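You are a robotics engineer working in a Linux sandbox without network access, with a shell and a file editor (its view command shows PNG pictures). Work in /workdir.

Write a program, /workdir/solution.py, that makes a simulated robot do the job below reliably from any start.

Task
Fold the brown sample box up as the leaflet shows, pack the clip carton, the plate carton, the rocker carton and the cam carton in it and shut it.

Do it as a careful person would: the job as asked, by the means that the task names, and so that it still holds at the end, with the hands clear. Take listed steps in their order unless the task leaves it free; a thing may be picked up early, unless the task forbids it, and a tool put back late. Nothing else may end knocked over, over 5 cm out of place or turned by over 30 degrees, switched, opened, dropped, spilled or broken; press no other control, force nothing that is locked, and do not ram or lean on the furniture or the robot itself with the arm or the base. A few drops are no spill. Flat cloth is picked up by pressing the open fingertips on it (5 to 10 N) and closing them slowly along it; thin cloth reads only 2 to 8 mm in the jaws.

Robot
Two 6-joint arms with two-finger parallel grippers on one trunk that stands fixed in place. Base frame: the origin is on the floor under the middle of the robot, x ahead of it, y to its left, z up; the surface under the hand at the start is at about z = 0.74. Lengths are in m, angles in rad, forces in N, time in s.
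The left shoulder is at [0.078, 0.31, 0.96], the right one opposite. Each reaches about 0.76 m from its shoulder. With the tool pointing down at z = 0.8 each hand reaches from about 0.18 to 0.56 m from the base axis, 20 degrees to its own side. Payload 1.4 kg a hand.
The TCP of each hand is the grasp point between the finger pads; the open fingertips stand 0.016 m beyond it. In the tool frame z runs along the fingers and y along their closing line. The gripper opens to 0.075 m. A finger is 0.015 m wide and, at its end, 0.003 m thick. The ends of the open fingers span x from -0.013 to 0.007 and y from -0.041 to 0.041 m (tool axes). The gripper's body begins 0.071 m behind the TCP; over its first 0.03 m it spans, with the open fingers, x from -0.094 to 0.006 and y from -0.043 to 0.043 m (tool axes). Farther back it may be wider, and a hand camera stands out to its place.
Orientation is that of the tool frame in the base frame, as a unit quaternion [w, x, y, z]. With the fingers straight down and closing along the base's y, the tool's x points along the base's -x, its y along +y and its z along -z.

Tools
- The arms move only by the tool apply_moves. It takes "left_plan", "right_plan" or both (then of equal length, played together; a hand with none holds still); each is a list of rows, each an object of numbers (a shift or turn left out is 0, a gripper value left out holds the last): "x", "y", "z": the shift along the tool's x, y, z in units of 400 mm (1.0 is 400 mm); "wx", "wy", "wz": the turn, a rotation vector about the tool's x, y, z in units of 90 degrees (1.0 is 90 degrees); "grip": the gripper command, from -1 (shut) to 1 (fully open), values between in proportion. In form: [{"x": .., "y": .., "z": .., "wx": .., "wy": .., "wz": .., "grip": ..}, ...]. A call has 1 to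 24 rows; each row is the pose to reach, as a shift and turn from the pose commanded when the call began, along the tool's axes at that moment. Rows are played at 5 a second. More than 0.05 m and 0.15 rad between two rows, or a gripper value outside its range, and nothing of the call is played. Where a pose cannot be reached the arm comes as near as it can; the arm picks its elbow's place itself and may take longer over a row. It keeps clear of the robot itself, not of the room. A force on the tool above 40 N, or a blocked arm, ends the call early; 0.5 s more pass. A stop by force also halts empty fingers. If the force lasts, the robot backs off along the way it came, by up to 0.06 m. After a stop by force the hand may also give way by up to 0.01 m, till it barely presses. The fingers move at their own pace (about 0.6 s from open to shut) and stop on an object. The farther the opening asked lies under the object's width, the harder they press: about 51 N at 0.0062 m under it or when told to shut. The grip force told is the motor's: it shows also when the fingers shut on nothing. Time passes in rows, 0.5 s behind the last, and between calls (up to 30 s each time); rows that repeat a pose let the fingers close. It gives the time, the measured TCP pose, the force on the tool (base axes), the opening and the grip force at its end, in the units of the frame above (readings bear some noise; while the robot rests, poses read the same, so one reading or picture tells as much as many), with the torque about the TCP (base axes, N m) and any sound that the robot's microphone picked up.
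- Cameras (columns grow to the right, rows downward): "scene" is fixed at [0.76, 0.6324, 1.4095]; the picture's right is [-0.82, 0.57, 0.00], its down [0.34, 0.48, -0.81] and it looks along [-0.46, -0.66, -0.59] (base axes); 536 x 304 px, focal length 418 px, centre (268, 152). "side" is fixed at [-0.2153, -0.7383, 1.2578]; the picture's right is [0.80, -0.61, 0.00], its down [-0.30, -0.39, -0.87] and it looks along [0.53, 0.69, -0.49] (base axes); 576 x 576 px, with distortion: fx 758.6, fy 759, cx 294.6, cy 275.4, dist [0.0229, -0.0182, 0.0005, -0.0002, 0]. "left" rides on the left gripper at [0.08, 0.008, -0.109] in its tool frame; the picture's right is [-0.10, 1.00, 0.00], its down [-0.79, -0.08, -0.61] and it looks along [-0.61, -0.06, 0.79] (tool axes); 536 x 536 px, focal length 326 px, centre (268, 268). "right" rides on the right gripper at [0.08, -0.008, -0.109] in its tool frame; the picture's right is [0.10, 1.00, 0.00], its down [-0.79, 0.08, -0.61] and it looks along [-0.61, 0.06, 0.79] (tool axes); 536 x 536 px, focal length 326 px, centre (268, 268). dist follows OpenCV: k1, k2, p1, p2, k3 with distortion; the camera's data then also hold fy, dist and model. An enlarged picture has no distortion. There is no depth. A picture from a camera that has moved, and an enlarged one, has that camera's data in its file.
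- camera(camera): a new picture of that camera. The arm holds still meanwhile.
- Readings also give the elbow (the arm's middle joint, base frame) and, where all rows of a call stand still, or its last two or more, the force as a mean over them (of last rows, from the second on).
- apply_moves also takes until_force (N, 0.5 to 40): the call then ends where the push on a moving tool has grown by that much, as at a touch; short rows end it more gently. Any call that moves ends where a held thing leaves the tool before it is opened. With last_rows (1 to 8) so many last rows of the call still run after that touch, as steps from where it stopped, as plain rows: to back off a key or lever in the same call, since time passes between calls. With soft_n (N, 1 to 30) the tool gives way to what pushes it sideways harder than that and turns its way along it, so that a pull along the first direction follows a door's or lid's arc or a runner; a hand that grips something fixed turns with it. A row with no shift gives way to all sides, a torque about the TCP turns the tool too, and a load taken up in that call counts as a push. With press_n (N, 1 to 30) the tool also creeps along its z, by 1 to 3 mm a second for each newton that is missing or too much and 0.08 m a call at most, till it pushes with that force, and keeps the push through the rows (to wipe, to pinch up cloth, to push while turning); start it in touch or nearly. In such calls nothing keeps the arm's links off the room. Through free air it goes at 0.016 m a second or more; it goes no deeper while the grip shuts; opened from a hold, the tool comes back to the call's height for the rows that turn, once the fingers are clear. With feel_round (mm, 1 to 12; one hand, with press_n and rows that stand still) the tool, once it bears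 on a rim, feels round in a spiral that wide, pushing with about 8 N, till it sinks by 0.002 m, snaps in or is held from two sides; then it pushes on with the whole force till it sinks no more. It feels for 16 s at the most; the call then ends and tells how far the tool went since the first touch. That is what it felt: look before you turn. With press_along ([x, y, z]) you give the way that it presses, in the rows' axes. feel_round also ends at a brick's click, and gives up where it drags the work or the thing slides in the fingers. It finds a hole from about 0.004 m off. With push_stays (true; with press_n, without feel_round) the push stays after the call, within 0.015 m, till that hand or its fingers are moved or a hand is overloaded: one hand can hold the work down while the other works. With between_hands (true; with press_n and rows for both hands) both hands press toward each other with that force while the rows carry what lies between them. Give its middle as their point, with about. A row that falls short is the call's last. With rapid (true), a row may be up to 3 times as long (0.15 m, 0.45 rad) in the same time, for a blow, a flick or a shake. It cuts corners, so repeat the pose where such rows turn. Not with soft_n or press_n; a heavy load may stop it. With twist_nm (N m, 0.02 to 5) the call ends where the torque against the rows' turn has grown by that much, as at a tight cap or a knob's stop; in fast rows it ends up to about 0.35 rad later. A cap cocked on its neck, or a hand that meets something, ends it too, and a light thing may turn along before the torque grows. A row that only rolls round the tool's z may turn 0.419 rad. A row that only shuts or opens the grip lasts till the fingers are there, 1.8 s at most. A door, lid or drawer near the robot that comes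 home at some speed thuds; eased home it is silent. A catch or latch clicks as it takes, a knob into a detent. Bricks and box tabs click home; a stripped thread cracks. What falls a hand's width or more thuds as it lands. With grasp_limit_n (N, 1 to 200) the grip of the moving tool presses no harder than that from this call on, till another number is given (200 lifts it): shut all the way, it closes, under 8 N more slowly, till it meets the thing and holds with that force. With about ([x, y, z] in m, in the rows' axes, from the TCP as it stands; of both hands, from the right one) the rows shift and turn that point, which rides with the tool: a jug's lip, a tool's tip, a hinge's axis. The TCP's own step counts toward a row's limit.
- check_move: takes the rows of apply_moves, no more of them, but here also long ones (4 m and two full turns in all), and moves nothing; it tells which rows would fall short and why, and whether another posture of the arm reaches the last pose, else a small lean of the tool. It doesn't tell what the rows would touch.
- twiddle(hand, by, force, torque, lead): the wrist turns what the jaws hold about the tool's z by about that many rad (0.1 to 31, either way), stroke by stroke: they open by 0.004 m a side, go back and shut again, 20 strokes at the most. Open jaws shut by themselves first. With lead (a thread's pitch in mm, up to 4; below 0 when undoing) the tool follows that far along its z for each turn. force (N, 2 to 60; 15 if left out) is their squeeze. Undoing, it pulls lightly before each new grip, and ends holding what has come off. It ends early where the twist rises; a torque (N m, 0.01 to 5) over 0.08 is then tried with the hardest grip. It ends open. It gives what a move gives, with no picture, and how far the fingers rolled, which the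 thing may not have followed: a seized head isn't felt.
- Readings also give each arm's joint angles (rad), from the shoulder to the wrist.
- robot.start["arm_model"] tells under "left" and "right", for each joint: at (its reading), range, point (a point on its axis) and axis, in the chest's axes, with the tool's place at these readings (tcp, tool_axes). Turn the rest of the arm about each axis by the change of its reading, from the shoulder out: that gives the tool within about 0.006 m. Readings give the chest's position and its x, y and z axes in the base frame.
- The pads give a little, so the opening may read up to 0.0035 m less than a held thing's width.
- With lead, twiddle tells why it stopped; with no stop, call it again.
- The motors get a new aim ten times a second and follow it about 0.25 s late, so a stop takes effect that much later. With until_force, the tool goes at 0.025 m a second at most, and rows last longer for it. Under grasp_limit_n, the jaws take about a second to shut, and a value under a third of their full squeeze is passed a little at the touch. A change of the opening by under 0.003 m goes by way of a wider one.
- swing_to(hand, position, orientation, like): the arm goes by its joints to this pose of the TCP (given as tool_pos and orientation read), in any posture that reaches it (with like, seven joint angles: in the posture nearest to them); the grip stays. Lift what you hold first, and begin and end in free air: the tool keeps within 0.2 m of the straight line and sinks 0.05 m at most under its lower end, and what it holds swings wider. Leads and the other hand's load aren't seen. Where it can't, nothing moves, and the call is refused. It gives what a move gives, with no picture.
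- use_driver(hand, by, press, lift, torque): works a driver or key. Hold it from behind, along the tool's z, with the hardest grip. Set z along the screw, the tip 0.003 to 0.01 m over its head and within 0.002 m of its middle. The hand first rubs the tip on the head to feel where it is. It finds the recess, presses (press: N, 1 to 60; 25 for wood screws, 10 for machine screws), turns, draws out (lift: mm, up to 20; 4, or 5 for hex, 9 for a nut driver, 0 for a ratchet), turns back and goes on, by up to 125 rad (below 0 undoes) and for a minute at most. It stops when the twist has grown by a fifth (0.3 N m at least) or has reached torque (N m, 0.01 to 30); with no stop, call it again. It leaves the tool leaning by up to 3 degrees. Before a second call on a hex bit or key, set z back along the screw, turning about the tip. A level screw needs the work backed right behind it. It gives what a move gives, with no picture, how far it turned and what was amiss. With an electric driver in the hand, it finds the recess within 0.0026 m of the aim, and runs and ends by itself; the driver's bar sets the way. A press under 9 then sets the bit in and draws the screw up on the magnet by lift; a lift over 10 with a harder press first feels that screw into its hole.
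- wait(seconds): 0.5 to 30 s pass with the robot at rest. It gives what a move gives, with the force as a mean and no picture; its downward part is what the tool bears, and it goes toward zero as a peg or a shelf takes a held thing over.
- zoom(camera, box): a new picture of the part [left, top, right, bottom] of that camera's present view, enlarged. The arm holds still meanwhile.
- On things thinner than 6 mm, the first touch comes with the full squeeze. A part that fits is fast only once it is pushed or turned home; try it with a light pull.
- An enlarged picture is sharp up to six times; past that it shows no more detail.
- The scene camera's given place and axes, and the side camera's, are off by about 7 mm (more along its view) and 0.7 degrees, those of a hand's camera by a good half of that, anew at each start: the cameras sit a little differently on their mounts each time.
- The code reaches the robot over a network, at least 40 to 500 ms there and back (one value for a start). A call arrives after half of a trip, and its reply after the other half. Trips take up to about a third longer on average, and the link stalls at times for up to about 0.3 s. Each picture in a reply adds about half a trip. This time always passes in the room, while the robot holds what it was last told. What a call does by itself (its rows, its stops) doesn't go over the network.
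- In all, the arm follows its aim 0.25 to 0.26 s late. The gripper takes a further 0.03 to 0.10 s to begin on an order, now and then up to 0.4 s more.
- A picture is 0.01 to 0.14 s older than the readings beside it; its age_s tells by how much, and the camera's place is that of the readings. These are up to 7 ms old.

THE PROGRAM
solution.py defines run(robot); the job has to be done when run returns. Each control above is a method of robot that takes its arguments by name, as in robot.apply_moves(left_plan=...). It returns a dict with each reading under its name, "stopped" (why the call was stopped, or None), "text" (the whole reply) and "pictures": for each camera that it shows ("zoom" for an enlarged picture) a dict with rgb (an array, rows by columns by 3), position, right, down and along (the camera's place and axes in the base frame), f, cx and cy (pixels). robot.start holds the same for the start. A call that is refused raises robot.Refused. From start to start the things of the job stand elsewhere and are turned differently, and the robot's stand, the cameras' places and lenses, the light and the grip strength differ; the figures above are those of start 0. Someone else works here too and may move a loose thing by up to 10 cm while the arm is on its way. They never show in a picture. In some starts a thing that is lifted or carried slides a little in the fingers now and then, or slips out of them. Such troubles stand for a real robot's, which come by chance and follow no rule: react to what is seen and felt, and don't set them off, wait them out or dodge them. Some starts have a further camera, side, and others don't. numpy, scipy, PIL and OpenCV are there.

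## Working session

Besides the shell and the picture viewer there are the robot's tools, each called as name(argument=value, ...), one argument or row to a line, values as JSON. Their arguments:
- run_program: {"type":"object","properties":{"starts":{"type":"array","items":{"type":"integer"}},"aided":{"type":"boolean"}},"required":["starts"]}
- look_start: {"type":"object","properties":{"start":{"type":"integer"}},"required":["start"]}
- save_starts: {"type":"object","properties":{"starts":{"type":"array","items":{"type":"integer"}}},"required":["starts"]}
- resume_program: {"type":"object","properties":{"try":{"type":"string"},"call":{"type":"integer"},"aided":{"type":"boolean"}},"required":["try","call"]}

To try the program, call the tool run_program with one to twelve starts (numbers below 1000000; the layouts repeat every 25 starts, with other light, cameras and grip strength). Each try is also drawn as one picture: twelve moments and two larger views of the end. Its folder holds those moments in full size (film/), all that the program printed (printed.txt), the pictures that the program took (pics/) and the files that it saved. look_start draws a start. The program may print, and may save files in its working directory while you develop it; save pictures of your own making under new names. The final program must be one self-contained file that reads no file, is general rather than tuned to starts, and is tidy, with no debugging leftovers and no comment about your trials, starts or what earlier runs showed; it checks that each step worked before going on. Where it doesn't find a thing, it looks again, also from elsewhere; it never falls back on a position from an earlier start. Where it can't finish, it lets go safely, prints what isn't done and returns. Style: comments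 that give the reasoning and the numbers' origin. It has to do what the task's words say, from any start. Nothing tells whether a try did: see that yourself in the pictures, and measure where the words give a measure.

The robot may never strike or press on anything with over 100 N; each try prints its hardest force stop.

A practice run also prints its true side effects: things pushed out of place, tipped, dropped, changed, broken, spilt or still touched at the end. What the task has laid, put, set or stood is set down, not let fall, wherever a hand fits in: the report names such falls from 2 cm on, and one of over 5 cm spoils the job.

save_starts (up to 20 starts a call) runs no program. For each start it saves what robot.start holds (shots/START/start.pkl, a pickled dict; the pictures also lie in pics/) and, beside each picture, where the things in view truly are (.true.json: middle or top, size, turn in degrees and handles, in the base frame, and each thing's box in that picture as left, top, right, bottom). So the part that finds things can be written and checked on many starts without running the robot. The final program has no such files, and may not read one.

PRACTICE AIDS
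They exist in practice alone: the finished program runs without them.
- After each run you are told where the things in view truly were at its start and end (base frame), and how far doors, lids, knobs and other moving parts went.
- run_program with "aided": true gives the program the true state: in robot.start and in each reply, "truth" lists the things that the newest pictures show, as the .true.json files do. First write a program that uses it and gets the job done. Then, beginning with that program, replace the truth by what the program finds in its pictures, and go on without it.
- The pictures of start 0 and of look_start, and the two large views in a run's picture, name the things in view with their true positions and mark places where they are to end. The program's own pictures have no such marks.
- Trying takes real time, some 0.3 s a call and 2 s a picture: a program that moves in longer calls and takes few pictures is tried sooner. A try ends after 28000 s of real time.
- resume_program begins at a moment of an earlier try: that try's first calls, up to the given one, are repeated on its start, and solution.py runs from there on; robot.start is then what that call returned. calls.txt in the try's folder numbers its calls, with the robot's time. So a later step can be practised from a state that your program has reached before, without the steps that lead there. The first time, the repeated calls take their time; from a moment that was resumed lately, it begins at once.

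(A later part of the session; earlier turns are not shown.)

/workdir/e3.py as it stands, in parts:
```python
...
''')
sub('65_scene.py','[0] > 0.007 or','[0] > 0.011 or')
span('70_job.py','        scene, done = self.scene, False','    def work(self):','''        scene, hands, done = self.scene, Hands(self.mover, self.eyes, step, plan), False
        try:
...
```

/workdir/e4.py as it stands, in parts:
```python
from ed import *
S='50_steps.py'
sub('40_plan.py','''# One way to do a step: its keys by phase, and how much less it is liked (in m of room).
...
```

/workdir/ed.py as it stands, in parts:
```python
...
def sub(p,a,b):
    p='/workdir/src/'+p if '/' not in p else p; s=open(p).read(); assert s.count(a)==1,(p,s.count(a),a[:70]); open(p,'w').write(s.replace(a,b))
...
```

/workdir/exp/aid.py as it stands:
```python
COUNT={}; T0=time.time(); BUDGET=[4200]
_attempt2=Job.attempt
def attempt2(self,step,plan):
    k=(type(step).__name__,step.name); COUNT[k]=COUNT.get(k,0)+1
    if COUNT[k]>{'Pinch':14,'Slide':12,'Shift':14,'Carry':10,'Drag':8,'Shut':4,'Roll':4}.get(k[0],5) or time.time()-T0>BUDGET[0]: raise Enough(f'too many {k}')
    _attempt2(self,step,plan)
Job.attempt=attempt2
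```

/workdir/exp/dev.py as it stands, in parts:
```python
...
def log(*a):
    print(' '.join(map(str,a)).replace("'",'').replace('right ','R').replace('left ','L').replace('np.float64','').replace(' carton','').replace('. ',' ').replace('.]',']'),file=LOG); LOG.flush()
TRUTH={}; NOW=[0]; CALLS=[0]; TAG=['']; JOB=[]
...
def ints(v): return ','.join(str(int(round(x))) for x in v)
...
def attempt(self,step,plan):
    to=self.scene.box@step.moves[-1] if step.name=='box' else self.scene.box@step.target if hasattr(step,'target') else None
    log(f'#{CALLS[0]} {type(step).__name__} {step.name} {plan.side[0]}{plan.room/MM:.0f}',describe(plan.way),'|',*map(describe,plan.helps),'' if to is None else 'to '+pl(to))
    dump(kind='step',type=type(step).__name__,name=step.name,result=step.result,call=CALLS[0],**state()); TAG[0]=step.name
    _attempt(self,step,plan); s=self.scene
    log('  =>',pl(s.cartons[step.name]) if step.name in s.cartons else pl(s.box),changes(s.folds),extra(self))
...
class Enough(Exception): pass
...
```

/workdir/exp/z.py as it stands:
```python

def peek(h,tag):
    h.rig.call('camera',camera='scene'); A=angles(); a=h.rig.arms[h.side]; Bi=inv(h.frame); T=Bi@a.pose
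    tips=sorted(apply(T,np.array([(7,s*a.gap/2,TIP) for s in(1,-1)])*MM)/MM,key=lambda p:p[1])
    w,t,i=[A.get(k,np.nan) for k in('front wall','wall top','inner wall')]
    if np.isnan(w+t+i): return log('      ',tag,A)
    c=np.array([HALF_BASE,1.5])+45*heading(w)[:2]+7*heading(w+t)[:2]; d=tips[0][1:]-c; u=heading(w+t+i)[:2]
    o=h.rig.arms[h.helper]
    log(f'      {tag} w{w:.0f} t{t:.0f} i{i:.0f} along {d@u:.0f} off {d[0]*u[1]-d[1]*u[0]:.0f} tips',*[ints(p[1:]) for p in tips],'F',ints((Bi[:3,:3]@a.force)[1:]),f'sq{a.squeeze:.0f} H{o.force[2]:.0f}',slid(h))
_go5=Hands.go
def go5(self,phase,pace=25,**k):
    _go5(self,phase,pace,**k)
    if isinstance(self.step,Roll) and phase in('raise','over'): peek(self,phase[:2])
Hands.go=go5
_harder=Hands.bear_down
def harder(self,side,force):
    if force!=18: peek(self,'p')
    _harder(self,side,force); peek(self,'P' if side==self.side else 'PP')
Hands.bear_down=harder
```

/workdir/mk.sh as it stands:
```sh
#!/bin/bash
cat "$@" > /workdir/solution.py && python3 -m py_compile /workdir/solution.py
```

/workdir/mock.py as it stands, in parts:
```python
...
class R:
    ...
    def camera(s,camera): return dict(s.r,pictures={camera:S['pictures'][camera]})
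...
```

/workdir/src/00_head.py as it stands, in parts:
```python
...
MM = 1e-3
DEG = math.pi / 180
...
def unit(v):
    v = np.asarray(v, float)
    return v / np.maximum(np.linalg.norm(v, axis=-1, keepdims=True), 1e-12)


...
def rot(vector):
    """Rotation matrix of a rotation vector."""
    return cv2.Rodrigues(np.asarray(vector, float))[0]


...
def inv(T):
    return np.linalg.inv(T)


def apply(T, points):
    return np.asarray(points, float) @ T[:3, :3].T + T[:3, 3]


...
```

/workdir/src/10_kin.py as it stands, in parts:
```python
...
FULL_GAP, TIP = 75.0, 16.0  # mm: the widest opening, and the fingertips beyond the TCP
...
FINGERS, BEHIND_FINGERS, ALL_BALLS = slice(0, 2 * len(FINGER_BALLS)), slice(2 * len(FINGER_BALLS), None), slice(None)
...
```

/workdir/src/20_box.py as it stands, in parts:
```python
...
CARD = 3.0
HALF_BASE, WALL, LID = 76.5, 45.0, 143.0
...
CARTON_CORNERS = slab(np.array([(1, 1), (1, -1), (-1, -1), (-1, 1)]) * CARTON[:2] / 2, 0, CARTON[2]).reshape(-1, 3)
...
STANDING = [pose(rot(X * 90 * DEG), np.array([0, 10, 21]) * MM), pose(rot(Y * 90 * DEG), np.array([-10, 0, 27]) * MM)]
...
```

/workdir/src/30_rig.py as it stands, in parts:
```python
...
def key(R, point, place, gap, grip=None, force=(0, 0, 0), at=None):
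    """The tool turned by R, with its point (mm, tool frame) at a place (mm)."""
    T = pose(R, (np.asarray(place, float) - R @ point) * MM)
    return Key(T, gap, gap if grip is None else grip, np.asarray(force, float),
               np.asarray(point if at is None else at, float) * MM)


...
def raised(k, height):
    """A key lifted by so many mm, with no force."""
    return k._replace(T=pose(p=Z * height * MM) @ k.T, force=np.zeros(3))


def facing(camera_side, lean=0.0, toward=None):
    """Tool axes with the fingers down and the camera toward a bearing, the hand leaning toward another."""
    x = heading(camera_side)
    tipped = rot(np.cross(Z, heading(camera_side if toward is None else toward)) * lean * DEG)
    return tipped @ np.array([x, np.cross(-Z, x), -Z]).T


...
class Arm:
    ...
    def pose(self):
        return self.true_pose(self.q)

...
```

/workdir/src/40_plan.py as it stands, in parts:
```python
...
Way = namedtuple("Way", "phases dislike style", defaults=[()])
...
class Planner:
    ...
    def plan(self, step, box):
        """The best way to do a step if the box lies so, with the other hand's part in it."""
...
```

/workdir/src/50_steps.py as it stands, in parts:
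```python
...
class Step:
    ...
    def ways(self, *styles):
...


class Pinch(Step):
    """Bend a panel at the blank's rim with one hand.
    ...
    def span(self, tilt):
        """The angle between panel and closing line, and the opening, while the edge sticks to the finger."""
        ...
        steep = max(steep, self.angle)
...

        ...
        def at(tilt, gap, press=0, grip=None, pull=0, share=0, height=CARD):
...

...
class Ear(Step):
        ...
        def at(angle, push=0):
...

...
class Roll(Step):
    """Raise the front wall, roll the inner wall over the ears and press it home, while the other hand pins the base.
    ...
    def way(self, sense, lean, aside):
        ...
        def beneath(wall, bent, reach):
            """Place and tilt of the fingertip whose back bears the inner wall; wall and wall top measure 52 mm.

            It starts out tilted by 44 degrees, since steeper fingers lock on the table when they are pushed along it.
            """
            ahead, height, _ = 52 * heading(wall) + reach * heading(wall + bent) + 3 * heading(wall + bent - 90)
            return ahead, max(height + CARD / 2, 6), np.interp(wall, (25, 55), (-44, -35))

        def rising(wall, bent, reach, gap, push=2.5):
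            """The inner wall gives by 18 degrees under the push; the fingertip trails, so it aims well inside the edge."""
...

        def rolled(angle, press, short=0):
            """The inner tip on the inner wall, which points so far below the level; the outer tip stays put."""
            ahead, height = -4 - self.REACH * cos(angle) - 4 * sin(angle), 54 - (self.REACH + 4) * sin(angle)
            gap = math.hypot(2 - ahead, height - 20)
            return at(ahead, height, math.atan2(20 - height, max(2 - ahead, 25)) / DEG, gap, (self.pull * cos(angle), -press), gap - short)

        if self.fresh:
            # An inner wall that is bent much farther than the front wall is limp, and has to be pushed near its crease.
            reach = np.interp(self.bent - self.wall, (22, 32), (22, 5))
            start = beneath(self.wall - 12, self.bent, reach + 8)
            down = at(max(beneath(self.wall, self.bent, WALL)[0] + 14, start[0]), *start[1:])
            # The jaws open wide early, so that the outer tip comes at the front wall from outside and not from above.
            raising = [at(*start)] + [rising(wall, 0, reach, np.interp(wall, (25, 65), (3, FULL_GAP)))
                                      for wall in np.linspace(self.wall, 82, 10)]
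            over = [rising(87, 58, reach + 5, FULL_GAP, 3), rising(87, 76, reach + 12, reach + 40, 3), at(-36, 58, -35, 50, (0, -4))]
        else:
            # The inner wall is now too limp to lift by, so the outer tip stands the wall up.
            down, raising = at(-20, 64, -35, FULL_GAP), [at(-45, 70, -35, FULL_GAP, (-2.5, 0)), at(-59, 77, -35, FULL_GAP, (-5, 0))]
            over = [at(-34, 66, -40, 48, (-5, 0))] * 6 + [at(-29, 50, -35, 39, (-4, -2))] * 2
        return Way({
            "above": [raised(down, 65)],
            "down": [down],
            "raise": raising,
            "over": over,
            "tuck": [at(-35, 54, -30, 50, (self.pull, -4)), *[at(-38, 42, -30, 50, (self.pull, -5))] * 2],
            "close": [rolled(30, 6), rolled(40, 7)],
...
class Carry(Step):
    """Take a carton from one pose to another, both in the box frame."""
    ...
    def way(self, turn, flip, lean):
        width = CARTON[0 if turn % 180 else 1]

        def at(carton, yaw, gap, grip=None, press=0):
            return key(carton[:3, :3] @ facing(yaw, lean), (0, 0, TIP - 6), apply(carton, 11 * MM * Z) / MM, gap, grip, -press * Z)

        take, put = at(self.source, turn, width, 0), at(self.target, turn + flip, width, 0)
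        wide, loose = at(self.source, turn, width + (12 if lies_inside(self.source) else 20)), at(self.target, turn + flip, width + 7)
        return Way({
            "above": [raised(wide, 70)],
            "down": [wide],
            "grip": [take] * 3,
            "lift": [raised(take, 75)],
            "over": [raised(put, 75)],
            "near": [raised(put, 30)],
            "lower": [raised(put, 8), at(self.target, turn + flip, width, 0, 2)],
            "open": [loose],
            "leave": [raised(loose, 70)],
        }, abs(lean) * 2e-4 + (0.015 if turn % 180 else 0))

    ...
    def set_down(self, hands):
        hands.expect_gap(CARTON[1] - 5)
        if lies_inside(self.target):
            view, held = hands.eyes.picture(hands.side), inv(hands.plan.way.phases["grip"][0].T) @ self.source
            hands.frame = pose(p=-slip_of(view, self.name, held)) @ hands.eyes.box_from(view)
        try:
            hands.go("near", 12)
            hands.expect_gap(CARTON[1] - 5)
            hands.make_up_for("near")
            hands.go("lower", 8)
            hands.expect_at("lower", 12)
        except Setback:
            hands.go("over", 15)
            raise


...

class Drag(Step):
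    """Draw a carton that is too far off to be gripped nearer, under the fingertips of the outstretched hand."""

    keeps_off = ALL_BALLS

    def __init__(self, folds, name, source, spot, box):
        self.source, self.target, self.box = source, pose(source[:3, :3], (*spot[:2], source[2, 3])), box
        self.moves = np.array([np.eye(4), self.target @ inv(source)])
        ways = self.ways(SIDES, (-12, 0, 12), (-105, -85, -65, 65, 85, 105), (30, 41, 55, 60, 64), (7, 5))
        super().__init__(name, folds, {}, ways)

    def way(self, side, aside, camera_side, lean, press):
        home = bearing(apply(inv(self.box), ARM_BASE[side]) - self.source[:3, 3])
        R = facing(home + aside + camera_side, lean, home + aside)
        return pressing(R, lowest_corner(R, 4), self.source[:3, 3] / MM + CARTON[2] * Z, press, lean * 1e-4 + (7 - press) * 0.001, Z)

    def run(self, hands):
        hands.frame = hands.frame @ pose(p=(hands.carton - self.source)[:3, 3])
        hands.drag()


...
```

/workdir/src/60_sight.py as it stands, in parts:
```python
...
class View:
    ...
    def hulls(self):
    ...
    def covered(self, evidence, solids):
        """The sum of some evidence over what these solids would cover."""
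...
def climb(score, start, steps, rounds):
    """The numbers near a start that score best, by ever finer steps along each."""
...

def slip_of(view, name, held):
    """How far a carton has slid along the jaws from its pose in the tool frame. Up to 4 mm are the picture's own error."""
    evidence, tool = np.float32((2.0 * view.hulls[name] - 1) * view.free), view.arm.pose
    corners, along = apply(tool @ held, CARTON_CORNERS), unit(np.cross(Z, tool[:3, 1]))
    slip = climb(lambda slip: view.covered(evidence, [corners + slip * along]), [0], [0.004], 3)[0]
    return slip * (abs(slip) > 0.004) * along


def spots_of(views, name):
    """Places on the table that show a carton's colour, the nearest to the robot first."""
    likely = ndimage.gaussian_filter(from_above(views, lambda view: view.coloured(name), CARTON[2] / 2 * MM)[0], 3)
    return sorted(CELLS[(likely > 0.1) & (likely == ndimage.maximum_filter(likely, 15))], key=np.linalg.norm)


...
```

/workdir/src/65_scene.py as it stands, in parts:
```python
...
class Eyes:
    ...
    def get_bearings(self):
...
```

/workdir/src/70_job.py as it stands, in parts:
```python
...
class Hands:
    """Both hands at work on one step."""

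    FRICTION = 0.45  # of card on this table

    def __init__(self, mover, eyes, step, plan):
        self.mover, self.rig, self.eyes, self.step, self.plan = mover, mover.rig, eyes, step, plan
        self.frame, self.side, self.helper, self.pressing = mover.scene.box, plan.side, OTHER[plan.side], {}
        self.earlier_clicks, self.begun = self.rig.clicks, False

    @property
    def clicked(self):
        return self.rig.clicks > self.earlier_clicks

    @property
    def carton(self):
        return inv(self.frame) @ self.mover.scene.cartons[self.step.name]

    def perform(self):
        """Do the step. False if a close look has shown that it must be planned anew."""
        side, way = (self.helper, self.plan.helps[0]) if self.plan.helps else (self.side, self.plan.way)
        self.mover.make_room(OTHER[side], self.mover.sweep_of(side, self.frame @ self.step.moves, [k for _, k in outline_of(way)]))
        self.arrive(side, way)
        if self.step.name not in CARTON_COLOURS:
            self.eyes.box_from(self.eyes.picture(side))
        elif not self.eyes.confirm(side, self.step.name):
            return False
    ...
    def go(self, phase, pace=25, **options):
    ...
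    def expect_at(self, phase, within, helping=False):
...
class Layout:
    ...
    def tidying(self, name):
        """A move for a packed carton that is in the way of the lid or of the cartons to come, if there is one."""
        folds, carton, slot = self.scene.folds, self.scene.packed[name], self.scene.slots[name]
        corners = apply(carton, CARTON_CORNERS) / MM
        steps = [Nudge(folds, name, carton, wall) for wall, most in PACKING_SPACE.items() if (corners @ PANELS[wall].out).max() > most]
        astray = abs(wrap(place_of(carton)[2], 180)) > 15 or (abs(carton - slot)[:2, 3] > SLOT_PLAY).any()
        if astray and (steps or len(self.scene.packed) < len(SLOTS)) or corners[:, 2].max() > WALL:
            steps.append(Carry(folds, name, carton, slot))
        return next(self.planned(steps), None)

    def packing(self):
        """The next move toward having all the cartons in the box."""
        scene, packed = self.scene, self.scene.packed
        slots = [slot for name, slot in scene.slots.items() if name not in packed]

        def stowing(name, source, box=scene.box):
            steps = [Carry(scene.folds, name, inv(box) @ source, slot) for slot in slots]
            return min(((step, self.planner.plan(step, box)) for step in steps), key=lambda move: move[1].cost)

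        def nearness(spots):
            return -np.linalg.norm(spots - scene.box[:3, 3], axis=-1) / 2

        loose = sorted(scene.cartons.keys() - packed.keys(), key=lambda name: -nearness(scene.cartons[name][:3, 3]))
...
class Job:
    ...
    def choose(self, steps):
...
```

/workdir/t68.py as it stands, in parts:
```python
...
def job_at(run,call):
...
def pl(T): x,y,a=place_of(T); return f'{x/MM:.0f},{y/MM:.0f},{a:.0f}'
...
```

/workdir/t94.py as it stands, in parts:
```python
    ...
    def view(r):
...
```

```bash
cd /workdir && cat > e_tmp.py <<'EOF'
from ed import *
sub('50_steps.py','return ahead, max(height + CARD / 2, 6), np.interp','return ahead, max(height + CARD / 2, 5), np.interp')
span('50_steps.py','            reach = np.interp(self.bent - self.wall, (22, 32), (22, 5))','        else:\n            # The inner wall is now too limp','''            limp = np.interp(self.bent - self.wall, (22, 32), (0, 1))
            first, last, high, top = (1 - limp) * np.array((22, 28, 32, 36)) + limp * np.array((5, 5, 10, 17))
            start = beneath(self.wall - 12, self.bent, first + 8)
            down = at(max(beneath(self.wall, self.bent, WALL)[0] + 14, start[0]), *start[1:])
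            # The jaws open wide early, so that the outer tip comes at the front wall from outside and not from above.
            raising = [at(*start)] + [rising(wall, 0, reach, np.interp(wall, (25, 65), (3, FULL_GAP)))
                                      for wall, reach in np.linspace((self.wall, first), (82, last), 10)]
            over = [rising(87, 58, high, FULL_GAP, 3), rising(87, 76, top, top + 27, 3), at(-36, 58, -35, 50, (0, -4))]
''')
span('60_sight.py','def slip_of(','def spots_of(','''def slip_of(view, name, held):
    """How far a carton has slid along the jaws from its pose in the tool frame.

    Up to 4.5 mm across the line of sight are the picture's own error.
    """
    evidence, tool = np.float32((2.0 * view.hulls[name] - 1) * view.free), view.arm.pose
    corners, along = apply(tool @ held, CARTON_CORNERS), unit(np.cross(Z, tool[:3, 1]))
    slip = climb(lambda slip: view.covered(evidence, [corners + slip * along]), [0], [0.004], 3)[0]
    return slip * (abs(slip * unit(view.camera[:3, 3] - corners.mean(0))[2]) > 0.0045) * along


''')
sub('50_steps.py','''        def at(carton, yaw, gap, grip=None, press=0):
            return key(carton[:3, :3] @ facing(yaw, lean), (0, 0, TIP - 6), apply(carton, 11 * MM * Z) / MM, gap, grip, -press * Z)
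''','''        def at(carton, yaw, gap, grip=None):
            return key(carton[:3, :3] @ facing(yaw, lean), (0, 0, TIP - 6), apply(carton, 11 * MM * Z) / MM, gap, grip)
''')
sub('50_steps.py','"lower": [raised(put, 8), at(self.target, turn + flip, width, 0, 2)],','"lower": [raised(put, 8), raised(put, -4)],')
sub('50_steps.py','hands.expect_at("lower", 12)','hands.expect_at("lower", 16)')
sub('65_scene.py','''    @property
    def missing(self):''','''    @property
    def free_slots(self):
        """The slots still to be filled, each moved aside by half as much as the other carton of its row has strayed."""
        slots, packed = self.slots, self.packed
        strayed = {slots[name][1, 3]: np.clip((carton - slots[name])[0, 3], -0.01, 0.01) for name, carton in packed.items()}
        return [pose(p=X * strayed.get(slot[1, 3], 0) / 2) @ slot for name, slot in slots.items() if name not in packed]

    @property
    def missing(self):''')
sub('70_job.py','''        scene, packed = self.scene, self.scene.packed
        slots = [slot for name, slot in scene.slots.items() if name not in packed]
''','''        scene, packed, slots = self.scene, self.scene.packed, self.scene.free_slots
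''')
sub('50_steps.py','''class Drag(Step):''','''class Topple(Step):
    """Push a packed carton that stands on edge over, toward its slot."""

    keeps_off = ALL_BALLS

    def __init__(self, folds, name, source, slot):
        self.middle, self.target = apply(source, CARTON_CORNERS).mean(0) * (1, 1, 0) / MM, slot
        self.ahead = source[:3, 2] * math.copysign(1, source[:3, 2] @ (slot[:3, 3] / MM - self.middle))
        super().__init__(name, folds, {}, self.ways(range(0, 360, 45), (0, 15, 30)))

    def way(self, camera_side, lean):
        behind, past = (key(facing(camera_side, lean), (0, 0, TIP), self.middle + along * self.ahead + 37 * Z, 4) for along in (-26, 15))
        return Way({"above": [raised(behind, 60)], "push": [behind, past], "leave": [raised(past, 60)]}, lean * 2e-4)

    def run(self, hands):
        hands.go("push", 8)
        hands.go("leave", 15)


class Drag(Step):''')
sub('70_job.py','''            steps.append(Carry(folds, name, carton, slot))
''','''            steps.append(Carry(folds, name, carton, slot))
        if carton[2, 2] < 0.5:
            steps.insert(0, Topple(folds, name, carton, slot))
''')
EOF
python3 e_tmp.py && cat t40.py | head -30 && cat > t95.py <<'EOF'
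from t68 import *
for call in (1063,1193):
    j=job_at('095_start470',call); s=j.scene
    for n,c in s.packed.items():
        print(call,n,np.round(apply(c,CARTON_CORNERS).mean(0)/MM),np.round(c[:3,2],2),pl(s.slots[n]),end=' ')
        m=j.layout.tidying(n); print(m and (type(m[0]).__name__,m[1].side,round(m[1].room/MM),m[1].way.style,np.round(getattr(m[0],'ahead',0),2)))
    print([pl(x) for x in s.free_slots])
EOF
python3 t95.py; python3 t90.py 095_start470 1000 1200 | tail -12 | cut -c1-200
```

```text
"""t40.py run call: plan the next fold from the state at that call"""
from off import *
import time
def load(run,call):
    for r in records(run):
        if r['kind']=='start': arms={h:Arm(h,r['start']) for h in SIDES}
        if r['kind']=='cal':
            [arms[h].set_errors(r['errors'][h]) for h in SIDES]; g=Ground.__new__(Ground); vars(g).update(r['ground'] if 'wall' in r['ground'] else vars(ground_of(run)))
        if r.get('call',1e9)<=call: S=r
        if r.get('call',0)>call: break
    s=Scene(); s.ground,s.box,s.folds,s.cartons=g,S['box'],S['folds'],S['cartons']; return Planner(arms,s)
def describe(w):
    R=list(w.phases.values())[1][0].T; return f'cam {bearing(R[:,0]):.0f} lean {math.acos(-R[2,2]*.99999)/DEG:.0f}>{bearing(-R[:,2]):.0f} x{R[0,3]/MM:.0f} y{R[1,3]/MM:.0f}'
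def show(step,p): print(type(step).__name__,step.name,p.side,round(p.room/MM),*([describe(p.way),'|',*map(describe,p.helps)] if p.way else []))
if __name__=='__main__':
  for a in sys.argv[1:]:
    run,call=a.split(':'); P=load(run,int(call)); step=next_fold(P.scene.folds,dict.fromkeys(FLAT,3)); t=time.time(); p=P.plan(step,P.scene.box); show(step,p)
    for side,w in [(p.side,p.way)]+[(OTHER[p.side],h) for h in p.helps] if p.way else []:
        print('   ',max((round(np.linalg.norm((chain(side,P.arms[side].aim(P.scene.box,k))[2]-P.scene.box@k.T)[:3,3])/MM),round(np.linalg.norm(k.force)),ph) for ph,k in outline_of(w)),end='')
    print()
def at_call(run,call):
    """planner with the arms as they stood after a call"""
    import re,json
    P=load(run,call)
    for blk in re.split(r'\n(?=\d+ [a-z_]+ )',open(f'runs/{run}/texts.txt').read()):
        if int(blk.split()[0])<=call and 'joint angles' in blk: d={l.split(':')[0]:json.loads(l.split(':')[1]) for l in blk.split('\n') if l.startswith(('left_','right_'))}
    for a in P.arms.values(): a.read(d)
    return P
1063 clip carton [ -4. -21.  21.] [ 1.   -0.08  0.  ] -32,-33,0 ('Topple', 'left', 31, (315, 0), array([-1.  ,  0.08, -0.  ]))
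['37,-33,0', '32,25,0', '-32,25,0']
1193 plate carton [ 27. -33.  10.] [0. 0. 1.] 32,-33,0 None
1193 rocker carton [-26.  24.  10.] [0. 0. 1.] -32,25,0 None
1193 cam carton [29. 23. 10.] [0. 0. 1.] 32,25,0 None
1193 clip carton [ -7. -28.  27.] [ 1.   -0.08  0.  ] -32,-33,0 ('Topple', 'left', 30, (315, 0), array([-1.  ,  0.08, -0.  ]))
[]
1001 r rocker  clip (-8, -30, 30, -88) plat (-208, 137, 10, 69) rock (-128, 184, 10, 69) cam  (396, -403, 10, 69)
1004 l rocker  | 1007 l rocker  | 1011 r rocker  | 1014 r rocker  | 1017 r rocker  | 1021 l rocker  | 1024 r rocker  | 1027 l rocker  | 1030 r rocker  | 1033 l rocker  | 1036 l rocker  | 1040 r rocker
1084 r rocker  clip (-7, -32, 30, 86) rock (-39, 25, 13, 0)
1087 r rocker  | 1091 l rocker  | 1095 l plate   | 1103 l plate   plat (32, -34, 92, 0)
1110 l plate   clip (-10, -31, 30, 89) plat (28, -33, 13, -1)
1114 r plate   | 1118 l plate   | 1124 r cam ca  | 1133 r cam ca  cam  (30, 29, 90, 1)
1140 r cam ca  clip (-10, -31, 30, -89) cam  (30, 24, 13, 0)
1143 r cam ca  | 1146 l cam ca  | 1149 l cam ca  | 1152 l cam ca  | 1156 r cam ca  | 1159 r cam ca  | 1162 r cam ca  | 1167 l rocker  | 1174 l rocker  plat (26, -33, 13, -1) rock (-28, 24, 13, 0)
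1177 r rocker  | 1180 l rocker  | 1183 r rocker  | 1186 l rocker  | 1189 r rocker  | 1193 l rocker  | 1198 r clip c  | 
```

```bash
cd /workdir && grep -c "Topple" src/50_steps.py src/70_job.py && grep -n "free_slots" src/*.py | cut -c1-120 && mkdir -p old/src_v15 && cp src/*.py old/src_v15/ && cat exp/dev.py | cut -c1-200 | head -120
```

```text
src/50_steps.py:1
src/70_job.py:1
src/65_scene.py:32:    def free_slots(self):
src/70_job.py:352:        scene, packed, slots = self.scene, self.scene.packed, self.scene.free_slots
import pickle,time,traceback
TXT=open('texts.txt','w'); LOG=open('log.txt','w'); PK=open('shots.pkl','wb')
np.set_printoptions(precision=3,suppress=True,linewidth=200)
def log(*a):
    print(' '.join(map(str,a)).replace("'",'').replace('right ','R').replace('left ','L').replace('np.float64','').replace(' carton','').replace('. ',' ').replace('.]',']'),file=LOG); LOG.flush()
TRUTH={}; NOW=[0]; CALLS=[0]; TAG=['']; JOB=[]
_call=Rig.call
def take(r):
    NOW[0]=r.get('time',NOW[0])
    for t in r.get('truth',[]): TRUTH[t['name'].replace('brown sample box','').strip()]=dict(t,t=NOW[0])
def dump(**d): pickle.dump(d,PK); PK.flush()
def state(): s=JOB[0].scene; return dict(box=s.box,folds=dict(s.folds),cartons=dict(s.cartons))
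def call(self,name,**a):
    try: r=_call(self,name,**a)
    except Setback as e: log('  REFUSED',e,a.get('hand'),*[x.q.round(2) for x in self.arms.values()],np.round(a.get('like',0),2)); raise
    CALLS[0]+=1; take(r)
    print(CALLS[0],name,r['text'],file=TXT,flush=True)
    for l in r['text'].split('\n'):
        if not l.startswith(('left_','right_','time','chest','taken','left joints','right joints','stops so')) and 'times; it has' not in l: log('  NOTE',l[:160])
    if r.get('pictures') and a['camera'] in SIDES:
        dump(kind='shot',cam=a['camera'],pic=r['pictures'][a['camera']],read={h:(x.q,x.gap) for h,x in self.arms.items()},truth=dict(TRUTH),t=NOW[0],tag=TAG[0],call=CALLS[0],**state())
    return r
Rig.call=call
def angles(age=0): return {k:v['now'] for k,v in TRUTH.items() if 'now' in v and v['t']>=NOW[0]-age}
def true_box():
    b=TRUTH['']; return on_table(*b['centre'][:2],b['yaw']-180)
SEEN={}
def changes(A,SEEN=SEEN,tol=2.5):
    d={k:round(v) for k,v in A.items() if abs(v-SEEN.get(k,0))>tol}; SEEN.update(d); return d
FIXED={}
def zoom(job,cam,at=(0,0,30),size=0.35):
    rig=job.mover.rig
    if cam not in FIXED: FIXED[cam]=rig.call('camera',camera=cam)['pictures'][cam]
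    c=FIXED[cam]; p=apply(job.scene.box,np.array(at)*MM)
    d=np.array([c['right'],c['down'],c['along']])@(p-c['position']); u,v=c['cx']+c['f']*d[0]/d[2],c['cy']+c['f']*d[1]/d[2]
    H,W=c['rgb'].shape[:2]; b=min(H/2,c['f']*size/2/d[2]); a=b*W/H
    u=np.clip(u,a,W-a); v=np.clip(v,b,H-b)
    rig.call('zoom',camera=cam,box=[int(u-a),int(v-b),int(u+a),int(v+b)])
FILM={}; PHASE=['']
def ints(v): return ','.join(str(int(round(x))) for x in v)
def state_of(h,side,k):
    arm=h.rig.arms[side]; Bi=inv(h.frame)
    return f'err {ints((apply(Bi@arm.pose,k.at)-apply(k.T,k.at))/MM)} gap {arm.gap:.0f}/{k.gap:.0f} sq {arm.squeeze:.0f} F {ints(Bi[:3,:3]@arm.force)}'
def slid(h):
    if '' not in TRUTH or TRUTH['']['t']<NOW[0]: return ''
    d=place_of(inv(h.frame)@GAUGE[0]@true_box())*(1e3,1e3,1); return 'box '+ints(d) if abs(d).max()>2.5 else ''
_go=Hands.go
def go(self,phase,*a,**k):
    PHASE[0]=phase; _go(self,phase,*a,**k); more=''
    f=FILM.get(type(self.step).__name__+'.'+phase)
    if f: zoom(JOB[0],*f); more=changes(angles(),PHASE_SEEN,1.5); more=f'{more} {slid(self)}'
    log(f'    {phase}:',state_of(self,self.side,self.plan.way.phases[phase][-1]),more)
Hands.go=go; PHASE_SEEN={}
def describe(w):
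    R=list(w.phases.values())[1][0].T; return f'cam {bearing(R[:,0]):.0f} lean {math.acos(-R[2,2]*.99999)/DEG:.0f}>{bearing(-R[:,2]):.0f} x{R[0,3]/MM:.0f}'
def pl(T): return ints(place_of(T)*(1000,1000,1))
_attempt=Job.attempt; _perform=Hands.perform
def perform(self):
    PHASE[0]='approach'
    try: r=_perform(self)
    except Setback as e: log('  SETBACK',PHASE[0],str(e)[:90]); raise
    if not r: log('  REPLAN')
    return r
Hands.perform=perform
def attempt(self,step,plan):
    to=self.scene.box@step.moves[-1] if step.name=='box' else self.scene.box@step.target if hasattr(step,'target') else None
    log(f'#{CALLS[0]} {type(step).__name__} {step.name} {plan.side[0]}{plan.room/MM:.0f}',describe(plan.way),'|',*map(describe,plan.helps),'' if to is None else 'to '+pl(to))
    dump(kind='step',type=type(step).__name__,name=step.name,result=step.result,call=CALLS[0],**state()); TAG[0]=step.name
    _attempt(self,step,plan); s=self.scene
    log('  =>',pl(s.cartons[step.name]) if step.name in s.cartons else pl(s.box),changes(s.folds),extra(self))
def extra(job):
    if '' not in TRUTH: return ''
    s=job.scene; d=(place_of(s.box)-place_of(GAUGE[0]@true_box()))*(1e3,1e3,1); d[2]=wrap(d[2]); A=angles(12)
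    bad={k:round(v) for k,v in A.items() if abs(v-s.folds[k])>4.5 and k not in hidden(s.folds)}
    return (f'OFF {ints(d)} ' if TRUTH['']['t']>NOW[0]-12 and (np.hypot(*d[:2])>5.5 or abs(d[2])>1.5) else '')+(f'TRUE {bad}' if bad else '')
Job.attempt=attempt
_bearings=Eyes.get_bearings
def bearings(self):
    _bearings(self); dump(kind='cal',errors={h:a.errors for h,a in self.arms.items()},ground=vars(self.scene.ground),**state()); log('box',pl(self.scene.box),{n:pl(c) for n,c in self.scene.cartons.ite
    if '' in TRUTH: GAUGE[0]=pose(p=self.scene.box[:3,3]-true_box()[:3,3])
Eyes.get_bearings=bearings; GAUGE=[np.eye(4)]
_run=run; _init=Job.__init__; _print=print; _work=Job.work; _fit=fit_shape
def init(self,robot): _init(self,robot); JOB.append(self)
Job.__init__=init
def work(self):
    try: _work(self)
    except Setback as e: log('WORK',e); raise
Job.work=work
def fit_shape(views,guesses,unsure):
    n,left=_fit(views,guesses,unsure); log(f'    look {len(views)}:',[round(Shape(n).doubt(v),2) for v in views],(left[:3]*(1e3,1e3,1)).round(1),[(round(n[3+i]),round(left[3+i],1)) for i in map(list(P
EXTRA=[0]
class Enough(Exception): pass
def run(robot):
    if not all(h in robot.start.get('pictures',{}) for h in SIDES):
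        pics={}
        for h in SIDES: r=robot.camera(camera=h); pics[h]=r['pictures'][h]
        robot.start.update(robot.wait(seconds=0.5)); robot.start['pictures']=pics; EXTRA[0]=3
    take(robot.start); dump(kind='start',start=robot.start); t=time.time()
    try: _run(robot)
    except Enough as e: log('GAVE UP',e)
    except Exception: log(traceback.format_exc())
    log(f'end {NOW[0]:.0f}s real {time.time()-t:.0f}s calls {CALLS[0]}')
```

```bash
cd /workdir && cat > exp/v.py <<'EOF'

def work(self):
    self.eyes.get_bearings(); s=self.scene
    def truth(n):
        self.mover.rig.call('camera',camera='scene'); t=TRUTH[n]; return ints(np.array(t['centre'])/MM),round(NOW[0]-t['t'])
    best=[]
    for n,c in s.cartons.items():
        here=inv(s.box)@c
        for yaw in range(0,360,45):
            for P in STANDING[1:]:
                st=Carry(s.folds,n,here,here@pose(rot(Z*yaw*DEG))@P); p=self.planner.plan(st,s.box); best.append((p.cost,n,st,p))
    _,n,st,p=min(best,key=lambda b:b[0])
    if p.room>0:
        self.attempt(st,p); log('X stood',truth(n),s.cartons[n][:3,2].round(2))
        if s.cartons[n][2,2]<0.5:
            here=inv(s.box)@s.cartons[n]; st=Topple(s.folds,n,here,st.source); p=self.planner.plan(st,s.box)
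            if p.room>0: self.attempt(st,p); log('X toppled',truth(n),s.cartons[n][:3,2].round(2),(s.box[:3,:3]@st.ahead).round(2))
    for _ in range(14):
        f=s.folds
        roll=Roll({**f,'wall top':max(f['wall top'],14 if f['wall top']<5 else 0)})
        steps=[Pinch(f,'inner wall'),roll] if f['front wall']+f['wall top']+f['inner wall']<15-self.slack['inner wall']/1.5 else [roll]
        self.attempt(*self.choose(steps))
_go8=Hands.go
def go8(self,phase,*a,**k):
    _go8(self,phase,*a,**k)
    if isinstance(self.step,Roll) and phase in('tuck','close'): peek(self,phase[:2])
    if isinstance(self.step,Roll) and phase=='close': raise Enough('closed')
Hands.go=go8
Job.work=work
Job.finish=lambda self: None
EOF
./mk.sh src/*.py exp/dev.py exp/aid.py exp/z.py exp/v.py
```

```text
(no output)
```

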